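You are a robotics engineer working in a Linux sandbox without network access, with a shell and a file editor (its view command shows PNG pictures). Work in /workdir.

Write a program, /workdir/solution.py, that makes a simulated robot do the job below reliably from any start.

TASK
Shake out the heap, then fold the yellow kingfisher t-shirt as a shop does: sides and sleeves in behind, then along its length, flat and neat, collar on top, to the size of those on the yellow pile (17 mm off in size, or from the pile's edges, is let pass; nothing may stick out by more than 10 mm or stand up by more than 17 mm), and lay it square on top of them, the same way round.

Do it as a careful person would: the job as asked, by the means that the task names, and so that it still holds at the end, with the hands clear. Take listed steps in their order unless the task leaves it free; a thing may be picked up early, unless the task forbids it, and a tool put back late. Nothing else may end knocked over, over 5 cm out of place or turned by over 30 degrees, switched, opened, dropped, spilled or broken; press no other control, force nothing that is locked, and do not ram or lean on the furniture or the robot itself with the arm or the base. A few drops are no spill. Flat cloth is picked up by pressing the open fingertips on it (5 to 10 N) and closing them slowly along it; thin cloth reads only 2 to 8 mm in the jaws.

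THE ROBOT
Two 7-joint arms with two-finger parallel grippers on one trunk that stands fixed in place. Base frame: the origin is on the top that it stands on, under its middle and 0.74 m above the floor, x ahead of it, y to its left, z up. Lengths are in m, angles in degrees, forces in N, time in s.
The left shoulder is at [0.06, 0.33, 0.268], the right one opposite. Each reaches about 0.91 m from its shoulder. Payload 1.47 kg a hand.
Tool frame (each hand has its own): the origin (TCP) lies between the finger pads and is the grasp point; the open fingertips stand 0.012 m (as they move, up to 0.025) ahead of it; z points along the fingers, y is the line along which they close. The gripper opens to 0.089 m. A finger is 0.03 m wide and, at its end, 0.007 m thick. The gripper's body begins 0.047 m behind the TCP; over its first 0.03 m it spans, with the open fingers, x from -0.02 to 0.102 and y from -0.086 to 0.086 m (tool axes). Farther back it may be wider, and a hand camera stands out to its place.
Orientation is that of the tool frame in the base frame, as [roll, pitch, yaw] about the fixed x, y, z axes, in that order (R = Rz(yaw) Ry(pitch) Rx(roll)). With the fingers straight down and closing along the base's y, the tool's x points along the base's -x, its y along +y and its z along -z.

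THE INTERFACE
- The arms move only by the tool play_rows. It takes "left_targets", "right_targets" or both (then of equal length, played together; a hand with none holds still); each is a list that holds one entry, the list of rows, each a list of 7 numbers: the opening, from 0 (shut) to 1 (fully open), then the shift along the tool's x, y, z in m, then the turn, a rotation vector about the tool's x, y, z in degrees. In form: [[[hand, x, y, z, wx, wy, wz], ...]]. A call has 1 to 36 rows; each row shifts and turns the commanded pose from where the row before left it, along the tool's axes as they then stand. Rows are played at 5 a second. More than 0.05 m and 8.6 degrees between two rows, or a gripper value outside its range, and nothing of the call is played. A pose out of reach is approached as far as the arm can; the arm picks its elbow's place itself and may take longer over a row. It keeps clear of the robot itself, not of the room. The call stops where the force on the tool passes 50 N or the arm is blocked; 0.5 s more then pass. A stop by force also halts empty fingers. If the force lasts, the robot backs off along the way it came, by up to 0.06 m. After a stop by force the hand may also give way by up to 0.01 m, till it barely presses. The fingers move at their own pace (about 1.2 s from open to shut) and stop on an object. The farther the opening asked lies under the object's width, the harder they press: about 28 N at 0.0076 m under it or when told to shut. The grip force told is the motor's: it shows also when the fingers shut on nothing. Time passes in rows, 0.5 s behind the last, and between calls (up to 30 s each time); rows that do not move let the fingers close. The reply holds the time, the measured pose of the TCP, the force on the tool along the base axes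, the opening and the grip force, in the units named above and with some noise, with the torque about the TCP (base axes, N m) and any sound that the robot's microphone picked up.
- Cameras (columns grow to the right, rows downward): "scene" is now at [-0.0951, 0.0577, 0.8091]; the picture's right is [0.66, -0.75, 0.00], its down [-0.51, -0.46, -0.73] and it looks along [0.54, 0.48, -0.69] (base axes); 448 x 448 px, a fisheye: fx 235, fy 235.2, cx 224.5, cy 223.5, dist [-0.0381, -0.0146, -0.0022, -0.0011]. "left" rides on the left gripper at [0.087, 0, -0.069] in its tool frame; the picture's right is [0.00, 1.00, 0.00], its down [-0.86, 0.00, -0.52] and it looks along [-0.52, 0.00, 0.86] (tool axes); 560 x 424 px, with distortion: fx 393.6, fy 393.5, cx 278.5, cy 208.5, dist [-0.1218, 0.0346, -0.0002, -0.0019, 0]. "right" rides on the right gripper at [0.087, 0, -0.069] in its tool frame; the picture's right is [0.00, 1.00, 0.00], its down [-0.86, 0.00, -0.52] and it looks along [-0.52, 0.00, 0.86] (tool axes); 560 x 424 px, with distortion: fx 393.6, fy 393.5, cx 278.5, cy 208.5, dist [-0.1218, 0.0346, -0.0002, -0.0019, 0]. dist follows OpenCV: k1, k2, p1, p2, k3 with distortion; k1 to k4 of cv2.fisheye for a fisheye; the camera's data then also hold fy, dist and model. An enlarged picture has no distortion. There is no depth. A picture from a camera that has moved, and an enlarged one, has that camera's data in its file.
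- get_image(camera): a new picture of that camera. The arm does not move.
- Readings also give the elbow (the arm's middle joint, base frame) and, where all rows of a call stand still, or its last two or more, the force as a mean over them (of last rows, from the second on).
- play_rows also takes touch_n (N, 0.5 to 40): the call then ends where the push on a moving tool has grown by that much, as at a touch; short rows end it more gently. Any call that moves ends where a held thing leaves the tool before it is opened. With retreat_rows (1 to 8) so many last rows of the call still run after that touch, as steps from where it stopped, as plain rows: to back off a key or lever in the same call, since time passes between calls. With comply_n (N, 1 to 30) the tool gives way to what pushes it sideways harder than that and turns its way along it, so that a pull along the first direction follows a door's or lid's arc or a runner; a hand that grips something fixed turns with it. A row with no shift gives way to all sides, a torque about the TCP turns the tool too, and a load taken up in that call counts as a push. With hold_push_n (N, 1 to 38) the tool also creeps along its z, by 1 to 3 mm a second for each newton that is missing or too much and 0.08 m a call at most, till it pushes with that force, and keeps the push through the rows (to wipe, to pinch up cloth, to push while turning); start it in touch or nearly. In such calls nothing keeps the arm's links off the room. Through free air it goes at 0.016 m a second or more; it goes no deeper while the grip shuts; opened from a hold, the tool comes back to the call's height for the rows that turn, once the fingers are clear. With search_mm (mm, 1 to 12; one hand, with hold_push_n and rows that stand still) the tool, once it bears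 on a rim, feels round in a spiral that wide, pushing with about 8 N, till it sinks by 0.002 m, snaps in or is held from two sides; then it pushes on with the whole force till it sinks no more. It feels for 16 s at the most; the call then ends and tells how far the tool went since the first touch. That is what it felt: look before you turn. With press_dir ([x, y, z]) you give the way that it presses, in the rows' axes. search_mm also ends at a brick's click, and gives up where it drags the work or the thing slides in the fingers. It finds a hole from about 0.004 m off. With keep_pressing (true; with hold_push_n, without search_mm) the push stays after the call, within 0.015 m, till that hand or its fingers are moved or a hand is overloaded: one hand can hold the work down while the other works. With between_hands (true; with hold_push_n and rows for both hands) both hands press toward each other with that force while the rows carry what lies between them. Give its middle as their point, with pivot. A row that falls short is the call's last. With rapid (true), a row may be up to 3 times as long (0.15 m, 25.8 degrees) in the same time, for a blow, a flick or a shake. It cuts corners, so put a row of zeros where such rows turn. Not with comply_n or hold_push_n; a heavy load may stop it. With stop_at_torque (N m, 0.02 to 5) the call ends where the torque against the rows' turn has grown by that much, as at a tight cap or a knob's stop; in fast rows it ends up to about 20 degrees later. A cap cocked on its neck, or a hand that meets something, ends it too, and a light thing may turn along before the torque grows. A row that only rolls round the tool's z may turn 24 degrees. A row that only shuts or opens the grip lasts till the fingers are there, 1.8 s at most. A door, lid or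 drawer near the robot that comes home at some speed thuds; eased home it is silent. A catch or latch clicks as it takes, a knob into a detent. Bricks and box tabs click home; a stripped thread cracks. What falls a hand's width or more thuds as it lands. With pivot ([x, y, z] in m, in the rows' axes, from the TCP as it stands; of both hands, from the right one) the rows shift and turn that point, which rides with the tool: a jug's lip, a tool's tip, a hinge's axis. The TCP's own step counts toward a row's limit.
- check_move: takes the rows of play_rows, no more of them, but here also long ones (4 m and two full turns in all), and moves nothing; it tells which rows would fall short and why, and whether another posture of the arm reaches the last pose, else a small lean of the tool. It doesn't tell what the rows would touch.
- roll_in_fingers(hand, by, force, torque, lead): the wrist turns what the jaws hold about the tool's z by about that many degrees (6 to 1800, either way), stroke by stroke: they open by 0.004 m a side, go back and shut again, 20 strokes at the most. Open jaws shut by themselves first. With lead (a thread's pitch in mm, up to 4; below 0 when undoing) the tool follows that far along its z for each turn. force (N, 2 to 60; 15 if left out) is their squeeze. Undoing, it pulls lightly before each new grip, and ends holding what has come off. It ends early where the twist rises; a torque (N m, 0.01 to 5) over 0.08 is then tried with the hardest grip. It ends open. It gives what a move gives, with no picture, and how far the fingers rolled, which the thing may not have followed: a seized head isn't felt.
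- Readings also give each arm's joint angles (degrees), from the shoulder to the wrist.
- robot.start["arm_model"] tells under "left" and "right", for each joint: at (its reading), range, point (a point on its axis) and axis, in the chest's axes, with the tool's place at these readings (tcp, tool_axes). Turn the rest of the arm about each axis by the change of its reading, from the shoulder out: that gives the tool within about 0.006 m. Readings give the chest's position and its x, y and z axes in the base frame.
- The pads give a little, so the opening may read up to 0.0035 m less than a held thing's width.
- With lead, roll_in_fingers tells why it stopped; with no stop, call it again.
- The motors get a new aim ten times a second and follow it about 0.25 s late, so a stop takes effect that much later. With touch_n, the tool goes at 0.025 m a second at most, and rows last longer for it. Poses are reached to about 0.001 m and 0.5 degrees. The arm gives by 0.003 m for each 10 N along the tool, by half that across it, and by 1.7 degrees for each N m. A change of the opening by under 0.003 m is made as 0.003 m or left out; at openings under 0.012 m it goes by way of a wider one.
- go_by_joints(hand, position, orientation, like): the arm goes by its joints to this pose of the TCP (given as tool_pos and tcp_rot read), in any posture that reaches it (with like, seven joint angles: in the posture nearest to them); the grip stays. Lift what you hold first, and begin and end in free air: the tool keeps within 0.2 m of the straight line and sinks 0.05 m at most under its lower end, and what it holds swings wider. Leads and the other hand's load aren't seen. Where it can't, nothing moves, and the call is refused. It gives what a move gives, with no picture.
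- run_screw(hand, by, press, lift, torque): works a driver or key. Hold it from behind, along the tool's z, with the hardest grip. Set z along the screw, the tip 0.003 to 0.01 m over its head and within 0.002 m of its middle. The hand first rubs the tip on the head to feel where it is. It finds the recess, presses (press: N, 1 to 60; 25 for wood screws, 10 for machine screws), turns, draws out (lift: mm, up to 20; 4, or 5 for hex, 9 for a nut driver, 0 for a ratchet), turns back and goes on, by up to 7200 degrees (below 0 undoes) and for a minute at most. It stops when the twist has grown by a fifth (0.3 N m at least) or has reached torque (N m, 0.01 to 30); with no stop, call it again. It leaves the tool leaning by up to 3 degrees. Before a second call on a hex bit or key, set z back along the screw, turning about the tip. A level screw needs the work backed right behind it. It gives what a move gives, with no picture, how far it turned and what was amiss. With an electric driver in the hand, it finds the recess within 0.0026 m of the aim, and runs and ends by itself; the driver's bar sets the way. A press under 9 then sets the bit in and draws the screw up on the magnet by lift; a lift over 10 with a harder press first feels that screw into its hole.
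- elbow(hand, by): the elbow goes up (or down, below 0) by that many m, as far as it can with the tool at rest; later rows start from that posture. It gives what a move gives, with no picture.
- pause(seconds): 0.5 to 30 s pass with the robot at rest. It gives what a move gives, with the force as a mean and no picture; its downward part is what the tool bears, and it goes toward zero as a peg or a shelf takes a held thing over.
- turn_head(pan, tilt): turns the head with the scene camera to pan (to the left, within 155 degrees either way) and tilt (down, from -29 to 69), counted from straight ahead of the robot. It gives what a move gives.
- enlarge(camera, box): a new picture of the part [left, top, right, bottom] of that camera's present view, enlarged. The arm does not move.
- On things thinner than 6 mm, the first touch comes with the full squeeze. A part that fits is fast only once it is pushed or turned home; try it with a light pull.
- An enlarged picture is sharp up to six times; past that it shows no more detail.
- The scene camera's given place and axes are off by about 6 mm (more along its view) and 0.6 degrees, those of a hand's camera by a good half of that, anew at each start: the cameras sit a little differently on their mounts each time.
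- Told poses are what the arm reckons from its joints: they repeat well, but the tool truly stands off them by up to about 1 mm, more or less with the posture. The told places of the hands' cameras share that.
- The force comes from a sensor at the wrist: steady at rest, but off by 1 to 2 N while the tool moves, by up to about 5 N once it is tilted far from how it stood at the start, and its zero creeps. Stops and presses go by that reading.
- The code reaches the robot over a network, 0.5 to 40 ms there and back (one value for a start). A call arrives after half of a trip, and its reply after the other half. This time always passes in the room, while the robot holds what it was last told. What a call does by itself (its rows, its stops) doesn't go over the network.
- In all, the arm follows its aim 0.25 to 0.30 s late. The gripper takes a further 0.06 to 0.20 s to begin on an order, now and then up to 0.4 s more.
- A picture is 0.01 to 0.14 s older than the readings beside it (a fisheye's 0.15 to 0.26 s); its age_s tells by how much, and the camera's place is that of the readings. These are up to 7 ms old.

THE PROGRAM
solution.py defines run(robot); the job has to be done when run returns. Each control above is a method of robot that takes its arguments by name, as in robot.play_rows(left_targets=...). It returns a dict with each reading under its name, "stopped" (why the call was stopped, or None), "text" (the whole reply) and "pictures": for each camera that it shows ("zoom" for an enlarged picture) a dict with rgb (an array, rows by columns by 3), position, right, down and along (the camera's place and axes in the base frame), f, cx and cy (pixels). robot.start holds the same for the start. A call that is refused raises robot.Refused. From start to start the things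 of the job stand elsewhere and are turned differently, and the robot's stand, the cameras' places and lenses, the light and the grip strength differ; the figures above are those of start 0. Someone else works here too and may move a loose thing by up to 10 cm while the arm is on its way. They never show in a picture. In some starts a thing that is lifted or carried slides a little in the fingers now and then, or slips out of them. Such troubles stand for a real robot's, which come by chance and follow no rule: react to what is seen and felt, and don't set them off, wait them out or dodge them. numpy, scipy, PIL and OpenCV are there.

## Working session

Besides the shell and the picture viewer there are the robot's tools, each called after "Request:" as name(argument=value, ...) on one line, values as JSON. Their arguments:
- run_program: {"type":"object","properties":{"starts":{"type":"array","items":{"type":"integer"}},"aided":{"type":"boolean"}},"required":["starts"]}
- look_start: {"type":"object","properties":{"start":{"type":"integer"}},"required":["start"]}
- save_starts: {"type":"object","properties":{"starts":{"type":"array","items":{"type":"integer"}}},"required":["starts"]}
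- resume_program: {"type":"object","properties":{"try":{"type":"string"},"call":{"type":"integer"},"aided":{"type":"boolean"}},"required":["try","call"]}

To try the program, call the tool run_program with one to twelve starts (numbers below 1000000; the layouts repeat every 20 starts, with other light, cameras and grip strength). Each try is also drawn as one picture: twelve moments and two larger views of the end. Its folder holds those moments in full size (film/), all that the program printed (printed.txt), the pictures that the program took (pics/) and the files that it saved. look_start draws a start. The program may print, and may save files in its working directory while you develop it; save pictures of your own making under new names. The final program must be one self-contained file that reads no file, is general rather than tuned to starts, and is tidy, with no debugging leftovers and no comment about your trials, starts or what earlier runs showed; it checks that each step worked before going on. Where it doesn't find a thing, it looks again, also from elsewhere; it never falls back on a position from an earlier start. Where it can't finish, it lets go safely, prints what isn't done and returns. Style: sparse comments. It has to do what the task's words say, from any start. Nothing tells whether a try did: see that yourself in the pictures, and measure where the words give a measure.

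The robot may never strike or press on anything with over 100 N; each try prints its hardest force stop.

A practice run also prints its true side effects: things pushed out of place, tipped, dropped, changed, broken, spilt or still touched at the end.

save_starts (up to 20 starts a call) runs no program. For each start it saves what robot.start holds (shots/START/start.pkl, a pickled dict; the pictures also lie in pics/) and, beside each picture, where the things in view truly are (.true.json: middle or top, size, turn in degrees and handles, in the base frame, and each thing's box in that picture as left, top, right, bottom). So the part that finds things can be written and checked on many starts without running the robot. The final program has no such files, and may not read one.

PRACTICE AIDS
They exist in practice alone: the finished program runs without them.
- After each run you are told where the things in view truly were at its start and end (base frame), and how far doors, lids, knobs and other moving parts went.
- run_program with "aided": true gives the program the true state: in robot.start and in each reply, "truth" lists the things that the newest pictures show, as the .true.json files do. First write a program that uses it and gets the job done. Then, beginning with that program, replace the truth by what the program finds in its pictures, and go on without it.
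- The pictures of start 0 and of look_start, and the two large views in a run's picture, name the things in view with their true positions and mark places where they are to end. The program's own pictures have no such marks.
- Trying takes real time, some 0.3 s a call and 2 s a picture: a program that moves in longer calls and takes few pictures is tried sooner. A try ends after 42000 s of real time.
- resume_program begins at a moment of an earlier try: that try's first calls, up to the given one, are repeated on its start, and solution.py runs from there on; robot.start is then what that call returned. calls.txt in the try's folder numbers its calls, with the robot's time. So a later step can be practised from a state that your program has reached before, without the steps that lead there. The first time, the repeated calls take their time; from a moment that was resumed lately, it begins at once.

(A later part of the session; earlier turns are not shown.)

```bash
cd /workdir; mkdir -p tmp; python3 -c "
import cv2, numpy as np
ims=[cv2.resize(cv2.imread(f'shots/{i}/pics/000_scene.png'),(380,380)) for i in range(20)]
g=np.vstack([np.hstack(ims[r*5:r*5+5]) for r in range(4)])
cv2.imwrite('tmp/scenes.jpg',g)
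ims=[cv2.resize(cv2.imread(f'shots/{i}/pics/000_left.png'),(380,288)) for i in range(20)]
g=np.vstack([np.hstack(ims[r*5:r*5+5]) for r in range(4)])
cv2.imwrite('tmp/lefts.jpg',g)
import pickle
for i in range(20):
    s=pickle.load(open(f'shots/{i}/start.pkl','rb'))
    print(i,s['left_tool_pos'],s['right_tool_pos'],s['left_joint angles'],s['right_joint angles'],s['pictures']['scene']['position'],s['head pan, tilt'],s['chest position'], s['pictures']['scene']['f'], s['pictures']['left']['f'])
"
```

```text
0 [0.4251, 0.3919, 0.2847] [0.5007, -0.003, 0.3144] [-63.1, -30.8, 43.4, 127.5, 21.1, 76.8, 150.9] [19.5, 14.9, 20.3, 85.0, -5.2, 81.0, -140.0] [-0.0951  0.0577  0.8091] [41.6, 43.5] [0.0002, -0.0, 0.268] 235.0 393.6
1 [0.3793, 0.2644, 0.3515] [0.4618, -0.0264, 0.3261] [48.9, -33.9, -26.4, 123.5, -14.4, 87.7, -152.9] [25.8, 4.9, 11.9, 95.1, -1.0, 80.1, -142.1] [-0.1054  0.0423  0.786 ] [37.8, 60.4] [0.0002, -0.0002, 0.2679] 235.0 393.6
2 [0.3669, 0.3478, 0.3378] [0.4627, 0.0064, 0.3609] [-93.4, -69.8, 43.3, 124.0, 44.0, 112.0, 124.3] [29.7, 10.2, 11.6, 82.8, -2.1, 87.2, -138.7] [-0.0887  0.026   0.7934] [20.0, 54.6] [0.0, -0.0, 0.268] 235.0 393.6
3 [0.4532, 0.4511, 0.3318] [0.3878, -0.0519, 0.3375] [-74.1, -21.1, 47.4, 113.2, 15.6, 81.7, 149.0] [35.9, -9.5, 4.0, 109.2, 0.6, 80.3, -140.3] [-0.0804  0.0356  0.81  ] [24.1, 43.0] [0.0001, 0.0001, 0.2681] 235.0 393.6
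4 [0.3766, 0.2699, 0.3448] [0.4627, -0.0102, 0.3358] [49.4, -35.4, -27.2, 125.2, -15.4, 87.2, -152.6] [31.9, 7.1, 7.3, 90.7, -1.0, 82.1, -140.8] [-0.09    0.0328  0.7949] [25.1, 53.4] [-0.0001, 0.0, 0.2678] 235.0 393.6
5 [0.4476, 0.3464, 0.2714] [0.3859, -0.066, 0.3247] [-65.2, -30.8, 51.9, 126.2, 24.6, 75.4, 155.9] [37.0, -11.6, 1.8, 113.4, 0.4, 78.2, -141.3] [-0.1092 -0.028   0.7767] [-28.8, 68.8] [-0.0002, -0.0001, 0.2677] 235.0 393.6
6 [0.3595, 0.2924, 0.3457] [0.4627, -0.0012, 0.3509] [62.7, -46.3, -35.0, 126.8, -24.5, 93.4, -144.8] [28.0, 9.0, 12.6, 86.0, -2.0, 85.3, -139.0] [-0.0769  0.0244  0.8089] [16.4, 43.7] [0.0, 0.0, 0.268] 235.0 393.6
7 [0.3609, 0.2897, 0.3489] [0.3903, -0.0321, 0.3118] [59.5, -44.1, -33.2, 126.3, -22.4, 92.4, -146.8] [36.4, -6.9, 5.2, 110.7, 0.7, 76.0, -138.5] [-0.1146  0.0462  0.782 ] [45.4, 63.8] [-0.0, 0.0, 0.2682] 235.0 393.6
8 [0.4245, 0.4167, 0.2937] [0.3898, -0.0339, 0.3165] [-50.4, -24.1, 31.0, 126.0, 12.5, 75.3, 155.1] [35.2, -7.1, 6.3, 110.1, 0.8, 77.0, -138.8] [-0.1205  0.0426  0.7767] [47.2, 68.8] [-0.0001, 0.0, 0.2682] 235.0 393.6
9 [0.3576, 0.2944, 0.3672] [0.3858, -0.0645, 0.2943] [64.5, -46.2, -34.6, 122.9, -24.4, 97.1, -144.1] [36.6, -11.3, 2.3, 118.1, 0.5, 73.3, -141.3] [-0.0743  0.0091  0.8082] [6.0, 44.1] [0.0, 0.0001, 0.268] 235.0 393.6
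10 [0.4335, 0.3533, 0.2836] [0.384, -0.0782, 0.3371] [-59.0, -30.6, 45.0, 127.0, 21.8, 76.7, 156.5] [40.0, -13.4, -1.9, 113.1, -0.4, 80.2, -141.7] [-0.1159  0.0377  0.7767] [40.5, 68.8] [-0.0001, 0.0001, 0.2681] 235.0 393.6
11 [0.4327, 0.4592, 0.2781] [0.4601, -0.046, 0.3534] [-48.0, -18.1, 25.5, 125.2, 8.0, 71.3, 153.8] [27.6, 2.7, 8.0, 93.2, -0.4, 84.1, -144.4] [-0.1204  0.0424  0.7767] [46.9, 68.8] [0.0, 0.0, 0.2679] 235.0 393.6
12 [0.3704, 0.2765, 0.3297] [0.3847, -0.0723, 0.3281] [70.7, -47.1, -39.6, 127.6, -28.0, 91.9, -139.7] [40.7, -12.6, -2.0, 113.8, -0.4, 78.7, -141.1] [-0.105  -0.0184  0.7767] [-18.6, 68.8] [-0.0, 0.0001, 0.2679] 235.0 393.6
13 [0.375, 0.2704, 0.3529] [0.4584, -0.0595, 0.2746] [49.5, -35.4, -27.0, 123.9, -15.2, 88.6, -152.8] [28.5, 0.8, 5.8, 108.3, -0.1, 70.9, -145.8] [-0.0826  0.0412  0.8109] [28.0, 42.4] [-0.0001, -0.0001, 0.2679] 235.0 393.6
14 [0.3768, 0.2682, 0.3162] [0.4626, -0.0163, 0.364] [43.3, -34.3, -24.2, 130.3, -13.4, 81.8, -155.0] [26.0, 7.2, 13.1, 86.1, -1.6, 86.8, -140.9] [-0.0894  0.0505  0.8093] [35.5, 43.4] [-0.0001, -0.0001, 0.2682] 235.0 393.6
15 [0.4021, 0.3567, 0.3139] [0.5016, -0.0277, 0.2801] [-45.6, -32.5, 31.4, 127.7, 16.5, 81.1, 159.3] [10.3, 12.5, 27.2, 94.4, -5.9, 74.5, -141.5] [-0.1006 -0.0191  0.7801] [-17.8, 65.5] [0.0001, -0.0003, 0.268] 235.0 393.6
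16 [0.3683, 0.2807, 0.3176] [0.4628, -0.008, 0.2821] [69.9, -48.5, -40.2, 130.0, -28.8, 90.7, -139.7] [26.8, 7.4, 12.7, 99.3, -1.7, 73.4, -140.1] [-0.1003  0.0565  0.8016] [43.4, 48.6] [0.0, 0.0, 0.2682] 235.0 393.6
17 [0.3627, 0.2882, 0.3237] [0.4625, -0.0178, 0.3654] [73.0, -52.3, -40.7, 129.4, -31.1, 94.3, -137.3] [25.3, 7.0, 13.8, 86.2, -1.7, 87.0, -141.1] [-0.0908  0.0015  0.7862] [1.2, 60.3] [-0.0001, -0.0001, 0.2679] 235.0 393.6
18 [0.3573, 0.2952, 0.3396] [0.389, -0.0469, 0.2867] [60.0, -46.2, -34.0, 128.4, -23.9, 92.1, -145.8] [35.7, -8.5, 4.6, 116.5, 0.8, 72.1, -139.8] [-0.0812  0.0028  0.797 ] [2.1, 51.9] [0.0001, -0.0, 0.268] 235.0 393.6
19 [0.3748, 0.2717, 0.3041] [0.3897, -0.0384, 0.3253] [65.0, -43.6, -38.7, 131.7, -25.6, 85.4, -142.9] [34.6, -7.7, 6.4, 109.3, 0.9, 78.3, -139.2] [-0.0829  0.0287  0.8019] [20.4, 48.4] [0.0001, 0.0001, 0.2679] 235.0 393.6
```

View /workdir/tmp/scenes.jpg

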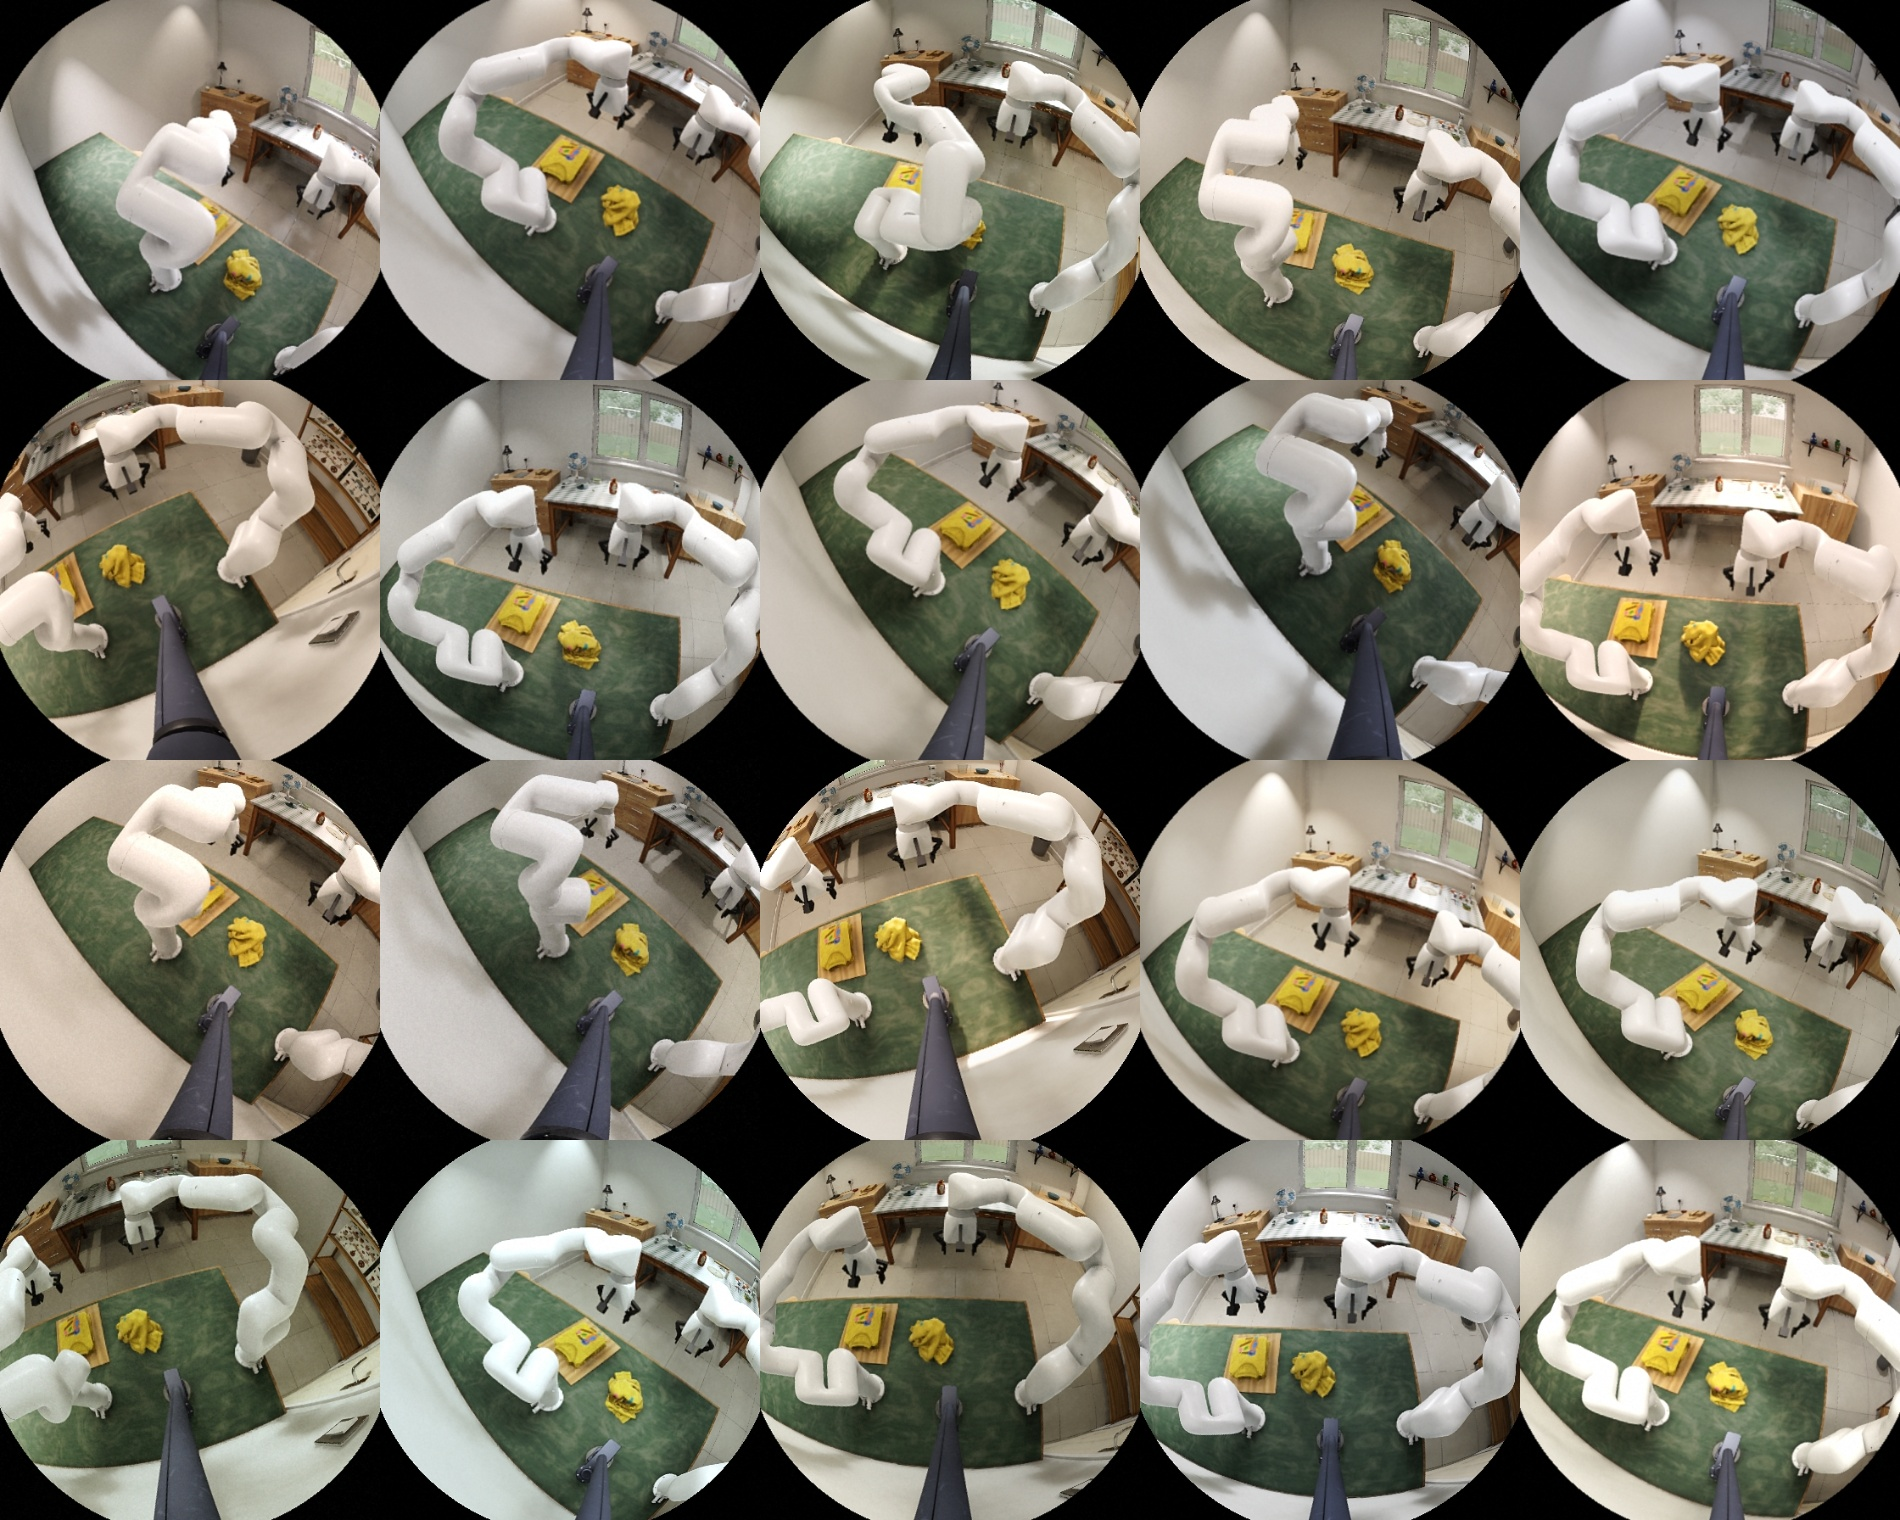

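View /workdir/tmp/lefts.jpg

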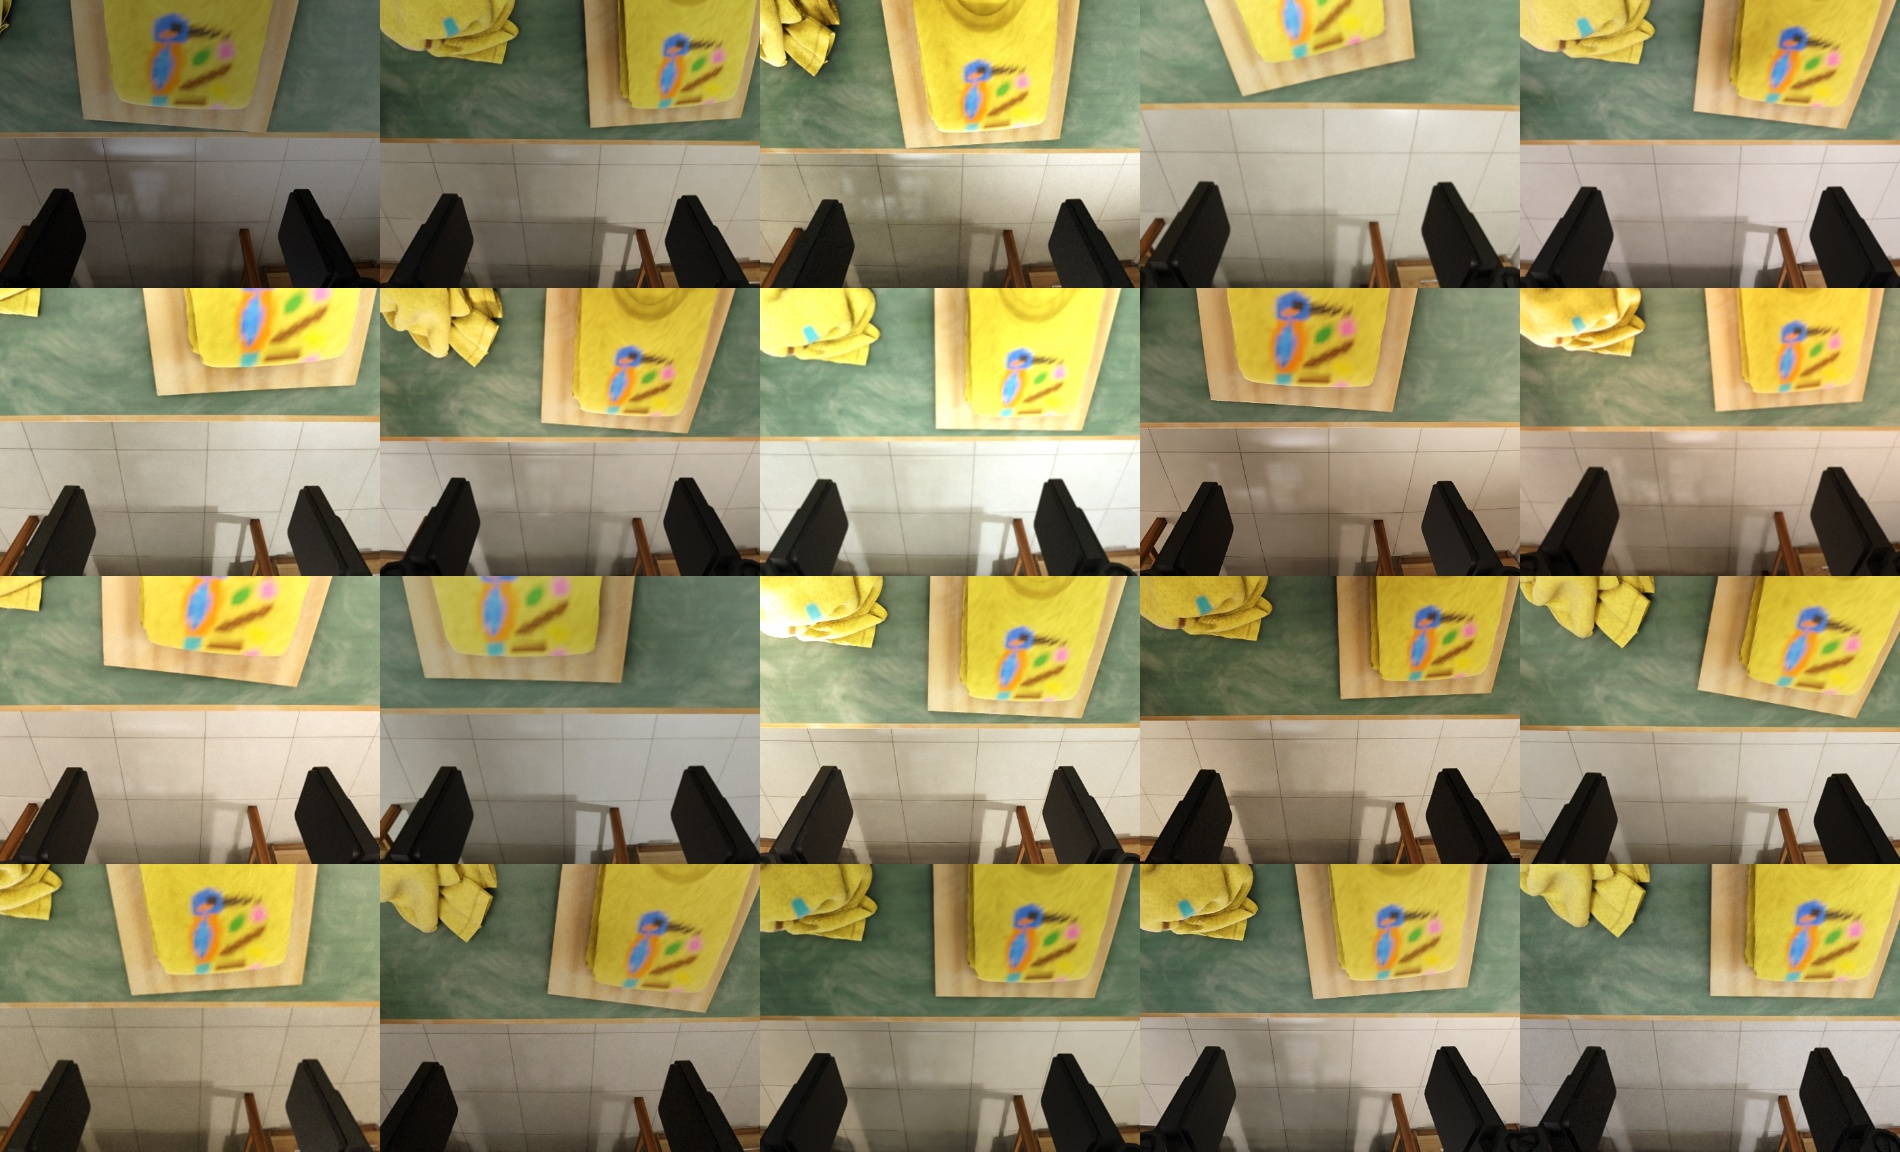

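```bash
mkdir -p /workdir/dev && cd /workdir && cat > dev/base.py <<'EOF'
import math
import numpy as np
import cv2
from scipy.spatial.transform import Rotation as Rot, Slerp

HANDS = ("left", "right")
DOWN = np.diag([-1.0, 1.0, -1.0])


def rz(deg):
    return Rot.from_euler("z", deg, degrees=True).as_matrix()


def about(axis, deg):
    axis = np.asarray(axis, float)
    return Rot.from_rotvec(axis / np.linalg.norm(axis) * math.radians(deg)).as_matrix()


def down(yaw=0.0, pitch=0.0, roll=0.0):
    """Fingers down, turned by yaw; pitch > 0 swings the fingertips away from the camera's side."""
    return rz(yaw) @ about([0, 1, 0], -pitch) @ about([1, 0, 0], roll) @ DOWN


class Cam:
    def __init__(self, pic):
        self.rgb = np.asarray(pic["rgb"])
        self.pos = np.array(pic["position"], float)
        u, _, vt = np.linalg.svd(np.array([pic["right"], pic["down"], pic["along"]], float))
        self.R = u @ vt
        self.f = np.array([pic["f"], pic.get("fy", pic["f"])], float)
        self.c = np.array([pic["cx"], pic["cy"]], float)
        self.model = pic.get("model")
        self.dist = np.array(pic.get("dist", [0] * 5), float)

    def project(self, pts):
        q = (np.asarray(pts, float) - self.pos) @ self.R.T
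        k = self.dist
        z = np.maximum(q[..., 2], 1e-6)
        x, y = q[..., 0] / z, q[..., 1] / z
        r2 = x * x + y * y
        if self.model == "fisheye":
            r = np.sqrt(r2) + 1e-12
            t = np.arctan(r)
            s = t * (1 + k[0] * t**2 + k[1] * t**4 + k[2] * t**6 + k[3] * t**8) / r
            u, v = x * s, y * s
        else:
            r2 = np.minimum(r2, 2.0)
            s = 1 + k[0] * r2 + k[1] * r2**2 + k[4] * r2**3
            u = x * s + 2 * k[2] * x * y + k[3] * (r2 + 2 * x * x)
            v = y * s + k[2] * (r2 + 2 * y * y) + 2 * k[3] * x * y
        return np.stack([u, v], -1) * self.f + self.c

    def rays(self, px):
        px = np.asarray(px, float).reshape(-1, 1, 2)
        K = np.array([[self.f[0], 0, self.c[0]], [0, self.f[1], self.c[1]], [0, 0, 1]])
        if self.model == "fisheye":
            n = cv2.fisheye.undistortPoints(px, K, self.dist[:4])
        else:
            n = cv2.undistortPointsIter(px, K, self.dist, None, None, (3, 20, 1e-9))
        d = np.c_[n.reshape(-1, 2), np.ones(len(px))] @ self.R
        return d / np.linalg.norm(d, axis=1, keepdims=True)

    def on_plane(self, px, z=0.0):
        d = self.rays(px)
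        return self.pos + d * ((z - self.pos[2]) / d[:, 2])[:, None]


class Bot:
    def __init__(self, robot):
        self.robot = robot
        self.last = robot.start
        self.grip = {h: float(np.clip(self.last[h + "_opening"] / 0.0887, 0, 1)) for h in HANDS}
        for h in HANDS:
            if self.grip[h] < 0.12:
                self.grip[h] = 0.0

    def pos(self, h):
        return np.array(self.last[h + "_tool_pos"], float)

    def rot(self, h):
        return Rot.from_euler("xyz", self.last[h + "_tcp_rot"], degrees=True).as_matrix()

    def force(self, h):
        return np.array(self.last[h + "_ft_force"], float)

    def opening(self, h):
        return float(self.last[h + "_opening"])

    def take(self, reply):
        self.last = {**self.last, **reply}
        return reply

    def play(self, paths, **opts):
        """paths: hand -> list of (position, rotation, grip), one entry a row."""
        n = max(len(p) for p in paths.values())
        paths = {h: list(p) + [p[-1]] * (n - len(p)) for h, p in paths.items()}
        for i in range(0, n, 36):
            args = {}
            for h, path in paths.items():
                if i == 0:
                    p0, r0 = self.pos(h), self.rot(h)
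                else:
                    p0, r0 = path[i - 1][:2]
                rows = []
                for p, r, g in path[i:i + 36]:
                    turn = Rot.from_matrix(r0.T @ r).as_rotvec(degrees=True)
                    rows.append([float(g), *map(float, r0.T @ (p - p0)), *map(float, turn)])
                    p0, r0 = p, r
                args[h + "_targets"] = [rows]
                self.grip[h] = rows[-1][0]
            reply = self.take(self.robot.play_rows(**args, **opts))
            if reply["stopped"]:
                break
        return reply

    def go(self, goals, step=0.045, turn=8.0, wait=0, **opts):
        """goals: hand -> (position, rotation, grip) or a list of such, passed together."""
        goals = {h: g if isinstance(g, list) else [g] for h, g in goals.items()}
        now = {h: (self.pos(h), self.rot(h), self.grip[h]) for h in goals}
        paths = {h: [] for h in goals}
        for k in range(max(map(len, goals.values()))):
            nxt, n = {}, 1
            for h, g in goals.items():
                g = tuple(g[min(k, len(g) - 1)]) + (None, None)
                p, r, o = (a if b is None else b for a, b in zip(now[h], g))
                nxt[h] = (np.array(p, float), r, o)
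                ang = math.degrees(Rot.from_matrix(now[h][1].T @ r).magnitude())
                n = max(n, math.ceil(np.linalg.norm(nxt[h][0] - now[h][0]) / step), math.ceil(ang / turn))
            for h in goals:
                (p0, r0, o0), (p1, r1, o1) = now[h], nxt[h]
                v = Rot.from_matrix(r0.T @ r1).as_rotvec()
                for t in np.arange(1, n + 1) / n:
                    paths[h].append((p0 + t * (p1 - p0), r0 @ Rot.from_rotvec(t * v).as_matrix(), o0 + t * (o1 - o0)))
            now = nxt
        return self.play({h: p + [p[-1]] * wait for h, p in paths.items()}, **opts)

    def look(self, name):
        return Cam(self.robot.get_image(camera=name)["pictures"][name])

    def zoom(self, name, box):
        return Cam(self.robot.enlarge(camera=name, box=[int(b) for b in box])["pictures"]["zoom"])
EOF
cat > dev/dbg.py <<'EOF'

import time as _time, pickle as _pickle
def show(b, tag=""):
    r = b.last
    print(tag, "t=%.1f" % r["clock"], "stop=", r.get("stopped"))
    for h in HANDS:
        print("   ", h, r[h + "_tool_pos"], r[h + "_tcp_rot"], "F", r[h + "_ft_force"], "T", r[h+"_wrist_torque"], "op", r[h + "_opening"], r[h+"_grasp_force"], "q", r[h + "_joint angles"])
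    for t in (r.get("truth") or []):
        if isinstance(t, dict) and "kingfisher" in t.get("name", ""):
            print("    truth", {k: v for k, v in t.items() if k not in ("name", "box")})
EOF
cat > dev/mk.sh <<'EOF'
#!/bin/sh
cd /workdir; cat dev/base.py dev/dbg.py "$@" > solution.py; python3 -m py_compile solution.py
EOF
chmod +x dev/mk.sh
cat > dev/e1.py <<'EOF'

def run(robot):
    b = Bot(robot)
    t0=_time.time()
    r = robot.turn_head(pan=0, tilt=65); print(r["text"]); print(r.keys(), r["pictures"].keys()); print(r.get("truth"))
    r = b.go({"left": ([0.27, 0.40, 0.36], down(0, -31)), "right": ([0.30, 0.05, 0.36], down(0, -31))})
    print(r["text"]); print(r["pictures"].keys(), _time.time()-t0)
    b.look("left"); b.look("right"); b.look("scene")
    print(_time.time()-t0)
    b.go({"right": ([0.29, 0.09, 0.15], down(0))}); show(b)
    b.go({"right": ([0.29, 0.09, 0.04], down(0))}, touch_n=5); show(b)
    b.go({"right": (None, None, 0.0)}); show(b)
    print(_time.time()-t0)
    b.go({"right": ([0.35, 0.0, 0.6], down(0))}); show(b)
    print(_time.time()-t0)
    c = b.look("scene"); b.zoom("scene", [124, 24, 324, 224])
    print(_time.time()-t0)
EOF
dev/mk.sh dev/e1.py
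```

```text
(no output)
```

Request:
run_program(starts=[1], aided=true)

```text
start 1: the program ran to its end; ended at 16 s after 11 calls; force stops 0; side effects: ts tee is still touched; picture: runs/003_start1/film.png
truly, at the start (base frame, m): yellow kingfisher t-shirt middle [0.299, 0.087, 0.032], its own corners (two of the hem, then the upper outer ends) [[0.295, 0.166, 0.001], [0.304, 0.094, 0.001], [0.201, 0.038, 0.001], [0.376, 0.142, 0.001]], the middle of its top edge [0.277, 0.003, 0.005], 20% lying open; folded yellow t-shirt middle [0.341, 0.427, 0.043], turned 96.0 degrees; folded yellow t-shirt middle [0.329, 0.418, 0.022], turned 94.0 degrees; shirt ware board middle [0.337, 0.422, 0.006], turned 95.0 degrees
truly, at the end (base frame, m): yellow kingfisher t-shirt middle [0.351, 0.011, 0.497], its own corners (two of the hem, then the upper outer ends) [[0.357, 0.033, 0.428], [0.35, 0.009, 0.506], [0.27, -0.003, 0.46], [0.405, 0.029, 0.349]], the middle of its top edge [0.338, -0.009, 0.419], 13% lying open; folded yellow t-shirt middle [0.341, 0.427, 0.043], turned 96.0 degrees; folded yellow t-shirt middle [0.329, 0.418, 0.022], turned 94.0 degrees; shirt ware board middle [0.337, 0.422, 0.006], turned 95.0 degrees
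.1498] [179.9, -0.4, -179.9] F [0.3, 0.1, 0.1] T [0.0, 0.05, 0.0] op 0.0888 0.0 q [38.9, 7.6, 22.8, 122.0, -3.3, 51.1, -116.4]
    truth {'centre': [0.299, 0.087, 0.032], 'corners': [[0.399, 0.158, 0.004], [0.35, 0.188, 0.004], [0.182, 0.039, 0.008], [0.255, -0.011, 0.002]], 'top_z': 0.111, 'own_corners': [[0.295, 0.166, 0.001], [0.304, 0.094, 0.001], [0.201, 0.038, 0.001], [0.376, 0.142, 0.001]], 'lies_open': 0.2, 'neck': [0.277, 0.003, 0.005]}
 t=9.7 stop= None
    left [0.2699, 0.3996, 0.36] [-180.0, -30.9, 179.9] F [0.1, 0.1, -0.1] T [-0.02, 0.01, 0.0] op 0.0888 0.1 q [52.5, -37.8, -43.8, 116.2, -16.8, 122.7, -163.5]
    right [0.2911, 0.0903, 0.0406] [180.0, 0.2, -179.9] F [0.2, 0.1, 2.3] T [-0.07, -0.02, 0.01] op 0.0888 0.1 q [41.0, 20.7, 20.2, 126.2, -12.6, 34.9, -109.8]
    truth {'centre': [0.299, 0.087, 0.02], 'corners': [[0.399, 0.158, 0.004], [0.351, 0.189, 0.004], [0.181, 0.039, 0.007], [0.251, -0.013, 0.002]], 'top_z': 0.071, 'own_corners': [[0.295, 0.166, 0.001], [0.301, 0.093, 0.001], [0.201, 0.037, 0.001], [0.376, 0.142, 0.001]], 'lies_open': 0.21, 'neck': [0.273, 0.001, 0.004]}
 t=12.5 stop= None
    left [0.2699, 0.3996, 0.36] [-180.0, -30.9, 179.9] F [0.1, 0.1, -0.1] T [-0.02, 0.01, 0.0] op 0.0888 0.1 q [52.5, -37.8, -43.8, 116.2, -16.8, 122.7, -163.5]
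    right [0.2917, 0.0915, 0.0449] [179.9, 0.6, 179.9] F [-0.3, -0.4, 9.8] T [-0.16, 0.01, -0.04] op 0.0172 26.0 q [41.0, 20.1, 20.3, 126.1, -12.7, 35.2, -109.4]
    truth {'centre': [0.299, 0.094, 0.019], 'corners': [[0.389, 0.076, 0.005], [0.346, 0.193, 0.011], [0.19, 0.123, 0.012], [0.252, 0.0, 0.002]], 'top_z': 0.074, 'own_corners': [[0.295, 0.16, 0.002], [0.296, 0.101, 0.001], [0.201, 0.044, 0.001], [0.376, 0.151, 0.001]], 'lies_open': 0.19, 'neck': [0.274, 0.015, 0.006]}
76.56543231010437
 t=15.9 stop= None
    left [0.2699, 0.3997, 0.3599] [-180.0, -30.9, 179.9] F [0.3, 0.1, -0.1] T [-0.01, 0.04, 0.01] op 0.0888 0.1 q [52.5, -37.8, -43.9, 116.2, -16.8, 122.7, -163.5]
    right [0.3474, 0.0063, 0.5546] [-179.6, -0.2, 180.0] F [-0.2, 0.5, -0.8] T [-0.09, -0.03, 0.0] op 0.0164 24.4 q [42.9, 25.9, 21.2, 21.1, -12.8, 134.2, -126.7]
    truth {'centre': [0.351, 0.011, 0.497], 'corners': [[0.428, -0.027, 0.419], [0.355, 0.088, 0.401], [0.244, 0.026, 0.503], [0.31, -0.063, 0.492]], 'top_z': 0.581, 'own_corners': [[0.356, 0.033, 0.428], [0.35, 0.009, 0.506], [0.27, -0.004, 0.46], [0.405, 0.029, 0.349]], 'lies_open': 0.13, 'neck': [0.338, -0.009, 0.419]}
123.1452488899231
124.92193078994751
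```

```bash
cd /workdir; ls -R runs/003_start1; cat runs/003_start1/calls.txt | cut -c1-200; head -c 3500 runs/003_start1/printed.txt
```

```text
runs/003_start1:
calls.txt
film
film.png
pics
printed.txt
solution.py

runs/003_start1/film:
00_0s.png
01_0s.png
02_3s.png
03_3s.png
04_10s.png
05_10s.png
06_16s.png
07_16s.png
08_16s.png
09_16s.png
10_16s.png
11_16s.png

runs/003_start1/pics:
000_left.json
000_left.png
000_right.json
000_right.png
000_scene.json
000_scene.png
003_left.json
003_left.png
004_right.json
004_right.png
005_scene.json
005_scene.png
012_scene.json
012_scene.png
013_zoom.json
013_zoom.png
1 1.5 s turn_head
2 3.0 s play_rows
3 3.0 s get_image
4 3.0 s get_image
5 3.1 s get_image
6 4.8 s play_rows
7 9.7 s play_rows
8 12.5 s play_rows
9 15.9 s play_rows
10 15.9 s get_image
11 15.9 s enlarge
clock: 1.5
left_tool_pos: [0.3793, 0.2644, 0.3515]
left_tcp_rot: [179.9, -0.1, -180.0]
left_ft_force: [0.0, 0.0, 0.0]
left_wrist_torque: [-0.01, 0.0, 0.0]
left_opening: 0.0888
left_grasp_force: 0.1
left_joint angles: [48.9, -33.9, -26.4, 123.5, -14.4, 87.7, -152.9]
left_elbow: [-0.0041, 0.439, 0.5378]
right_tool_pos: [0.4618, -0.0263, 0.3261]
right_tcp_rot: [-180.0, 0.0, -180.0]
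right_ft_force: [-0.2, 0.0, -0.1]
right_wrist_torque: [0.0, -0.03, 0.0]
right_opening: 0.0888
right_grasp_force: 0.1
right_joint angles: [25.8, 4.9, 11.9, 95.1, -1.0, 80.1, -142.1]
right_elbow: [0.1241, -0.2871, 0.5563]
chest position: [0.0002, -0.0002, 0.2679]
chest axes: [[1.0, 0.0, 0.0], [0.0, 1.0, 0.0], [0.0, 0.0, 1.0]]
head pan, tilt: [0.0, 65.0]
dict_keys(['stopped', 'text', 'clock', 'left_tool_pos', 'left_tcp_rot', 'left_ft_force', 'left_wrist_torque', 'left_opening', 'left_grasp_force', 'left_joint angles', 'left_elbow', 'right_tool_pos', 'right_tcp_rot', 'right_ft_force', 'right_wrist_torque', 'right_opening', 'right_grasp_force', 'right_joint angles', 'right_elbow', 'chest position', 'chest axes', 'head pan, tilt', 'truth', 'pictures']) dict_keys([])
[{'name': 'yellow kingfisher t-shirt', 'centre': [0.299, 0.087, 0.032], 'corners': [[0.399, 0.158, 0.004], [0.35, 0.188, 0.004], [0.182, 0.039, 0.008], [0.255, -0.011, 0.002]], 'top_z': 0.111, 'own_corners': [[0.295, 0.166, 0.001], [0.304, 0.094, 0.001], [0.201, 0.038, 0.001], [0.376, 0.142, 0.001]], 'lies_open': 0.2, 'neck': [0.277, 0.003, 0.005]}, {'name': 'folded yellow t-shirt', 'centre': [0.341, 0.427, 0.043], 'size': [0.189, 0.229, 0.021], 'yaw': 96.0, 'tilt': 0, 'foot_top_z': [0.033, 0.054]}, {'name': 'folded yellow t-shirt', 'centre': [0.329, 0.418, 0.022], 'size': [0.189, 0.229, 0.021], 'yaw': 94.0, 'tilt': 0, 'foot_top_z': [0.01, 0.034]}, {'name': 'shirt ware board', 'centre': [0.337, 0.422, 0.006], 'size': [0.27, 0.32, 0.012], 'yaw': 95.0, 'tilt': 0, 'foot_top_z': [0.0, 0.012]}]
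clock: 3.0
left_tool_pos: [0.27, 0.4, 0.3601]
left_tcp_rot: [-179.7, -30.7, 179.9]
left_ft_force: [-0.4, 0.3, -0.2]
left_wrist_torque: [-0.02, -0.03, 0.01]
left_opening: 0.0888
left_grasp_force: 0.0
left_joint angles: [52.4, -38.1, -43.9, 116.2, -16.7, 122.5, -163.5]
left_elbow: [-0.0031, 0.4719, 0.522]
right_tool_pos: [0.2995, 0.0503, 0.3604]
right_tcp_rot: [-180.0, -30.9, 180.0]
right_ft_force: [-1.0, 1.2, -0.2]
right_wrist_torque: [-0.18, -0.14, 0.06]
right_opening: 0.0888
right_grasp_force: 0.1
right_joint angles: [29.9, 12.0, 17.9, 82.6, 19.7, 106.5, -129.7]
right_elbow: [0.147, -0.261, 0.5439]
left joints allow a turn about the tool's z of: [110.0, -360.0]
right joints allow a turn about the tool's z of: [310.0, -40.0]
chest position: [0.0002, -0.0002, 0.2679]
chest axes: [[1.0, 0.0, 0.0], [0.0, 1.0, 0.0], [0.0, 0.0, 1.0]]
head pan, tilt: [0.0, 65.0]
dict_keys([]) 1.7275543212890625
3.025034189224243
 t=4.8 stop= None
    left [0.2698, 0.3997, 0.36] [-180.0, -30.9, 179.9] F [0.0, 0.2, -0.2] T [-0.03, 0.01, 0.02] op 0.0888 0.0 q [52.5, -37.8, -43.8, 116.2, -16.8, 122.7, -163.5]
    right [0.2899, 0.0894, 0.1498] [179.9, -0.4, -179.9] F [0.3, 0.1, 0.1] T [0.0, 0.05, 0.0] op 0.0888 0.0 q [38.9, 7.6, 22.8, 122.0, -3.3, 51.1, -116.4]
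    truth {'centre': [0.299, 0.087, 0.032], 'corners': [[0.399, 0.158, 0.004], [0.35, 0.188, 0.004], [0.182, 0.039, 0.008], [0.255, -0.011, 0.002]], 'top_z': 0.111, 'own_corners': [[0.295, 0.166, 0.001], [0.304, 0.094, 0.001], [0.201, 0.038, 0.001], [0.376, 0.142, 0.001]], 'lies_open': 0.2,
```

View /workdir/runs/003_start1/film.png

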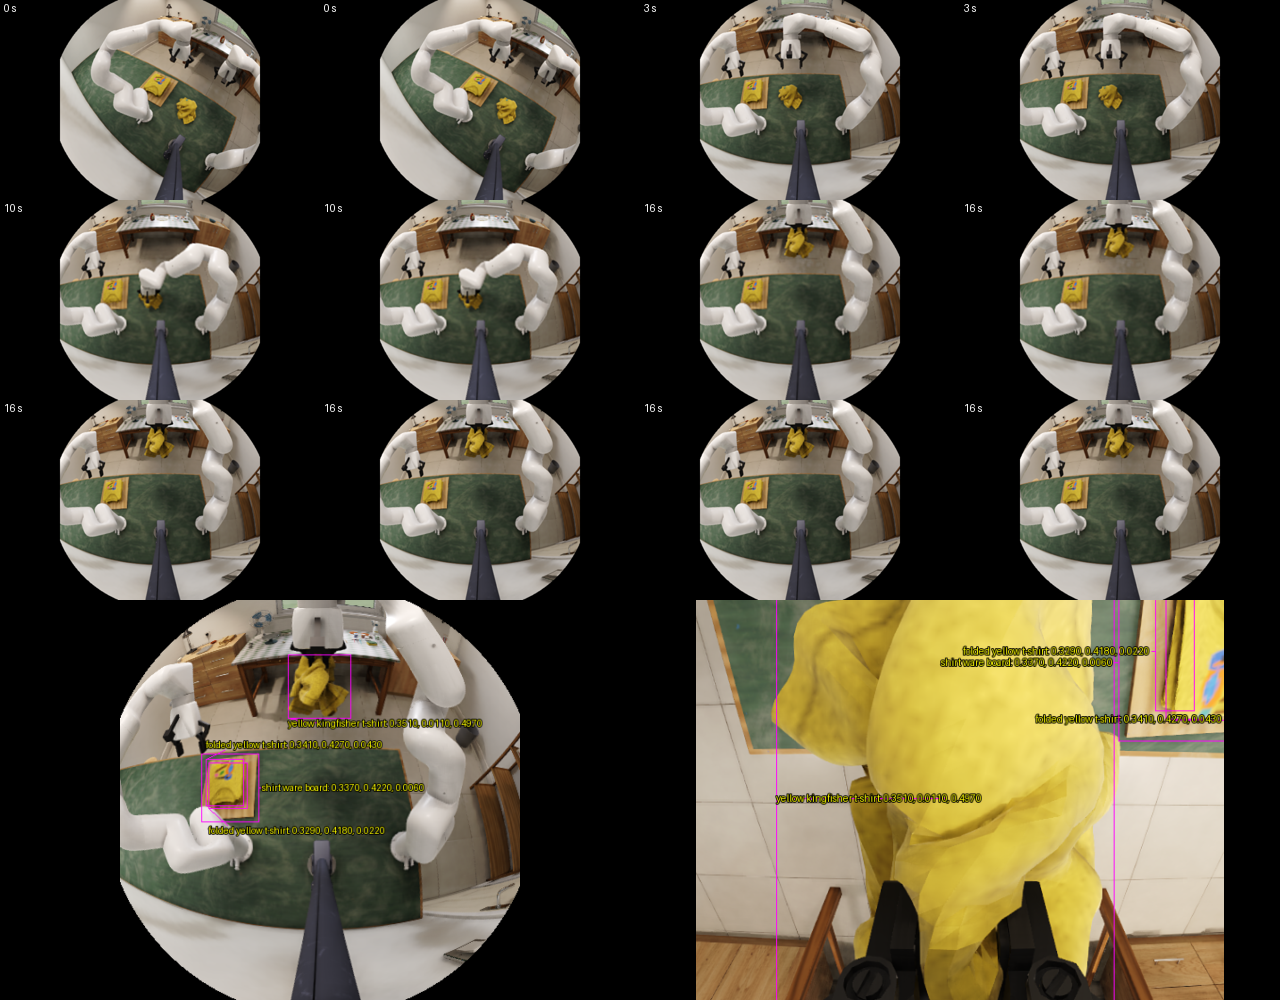

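```bash
cd /workdir; cat > dev/mont.py <<'EOF'
import sys, cv2, numpy as np, glob, os
def mont(files, out, cols=3, w=560, h=424):
    ims=[]
    for f in files:
        im=cv2.imread(f) if isinstance(f,str) else f
        s=min(w/im.shape[1],h/im.shape[0]); im=cv2.resize(im,None,fx=s,fy=s,interpolation=cv2.INTER_AREA if s<1 else cv2.INTER_CUBIC)
        c=np.zeros((h,w,3),np.uint8); c[:im.shape[0],:im.shape[1]]=im[:h,:w]
        if isinstance(f,str):
            p=f.split('/'); lab=(p[-3][-11:]+' ' if len(p)>2 and p[-2] in('pics','film') else (p[-2][-11:]+' ' if len(p)>1 else ''))+p[-1][:-4]
            cv2.putText(c,lab,(3,13),0,0.42,(0,0,0),3); cv2.putText(c,lab,(3,13),0,0.42,(255,255,255),1)
        ims.append(c)
    while len(ims)%cols: ims.append(np.zeros((h,w,3),np.uint8))
    cv2.imwrite(out,np.vstack([np.hstack(ims[i:i+cols]) for i in range(0,len(ims),cols)]),[cv2.IMWRITE_JPEG_QUALITY,90])
if __name__=="__main__":
    cols,w,h=map(int,sys.argv[1:4]); mont(sys.argv[4:],'/workdir/tmp/m.jpg',cols,w,h)
EOF
cd runs/003_start1/pics; cat 013_zoom.json; python3 -c "import cv2; print(cv2.imread('013_zoom.png').shape)"; python3 /workdir/dev/mont.py 2 700 530 003_left.png 004_right.png 005_scene.png 013_zoom.png
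```

```text
{"position": [-0.0968, -0.0, 0.7807], "right": [-0.0003, -1.0, 0.0], "down": [-0.9061, 0.0003, -0.423], "along": [0.423, -0.0001, -0.9061], "f": 316.3, "cx": 225.3, "cy": 447.1, "age_s": 0.257}(448, 448, 3)
```

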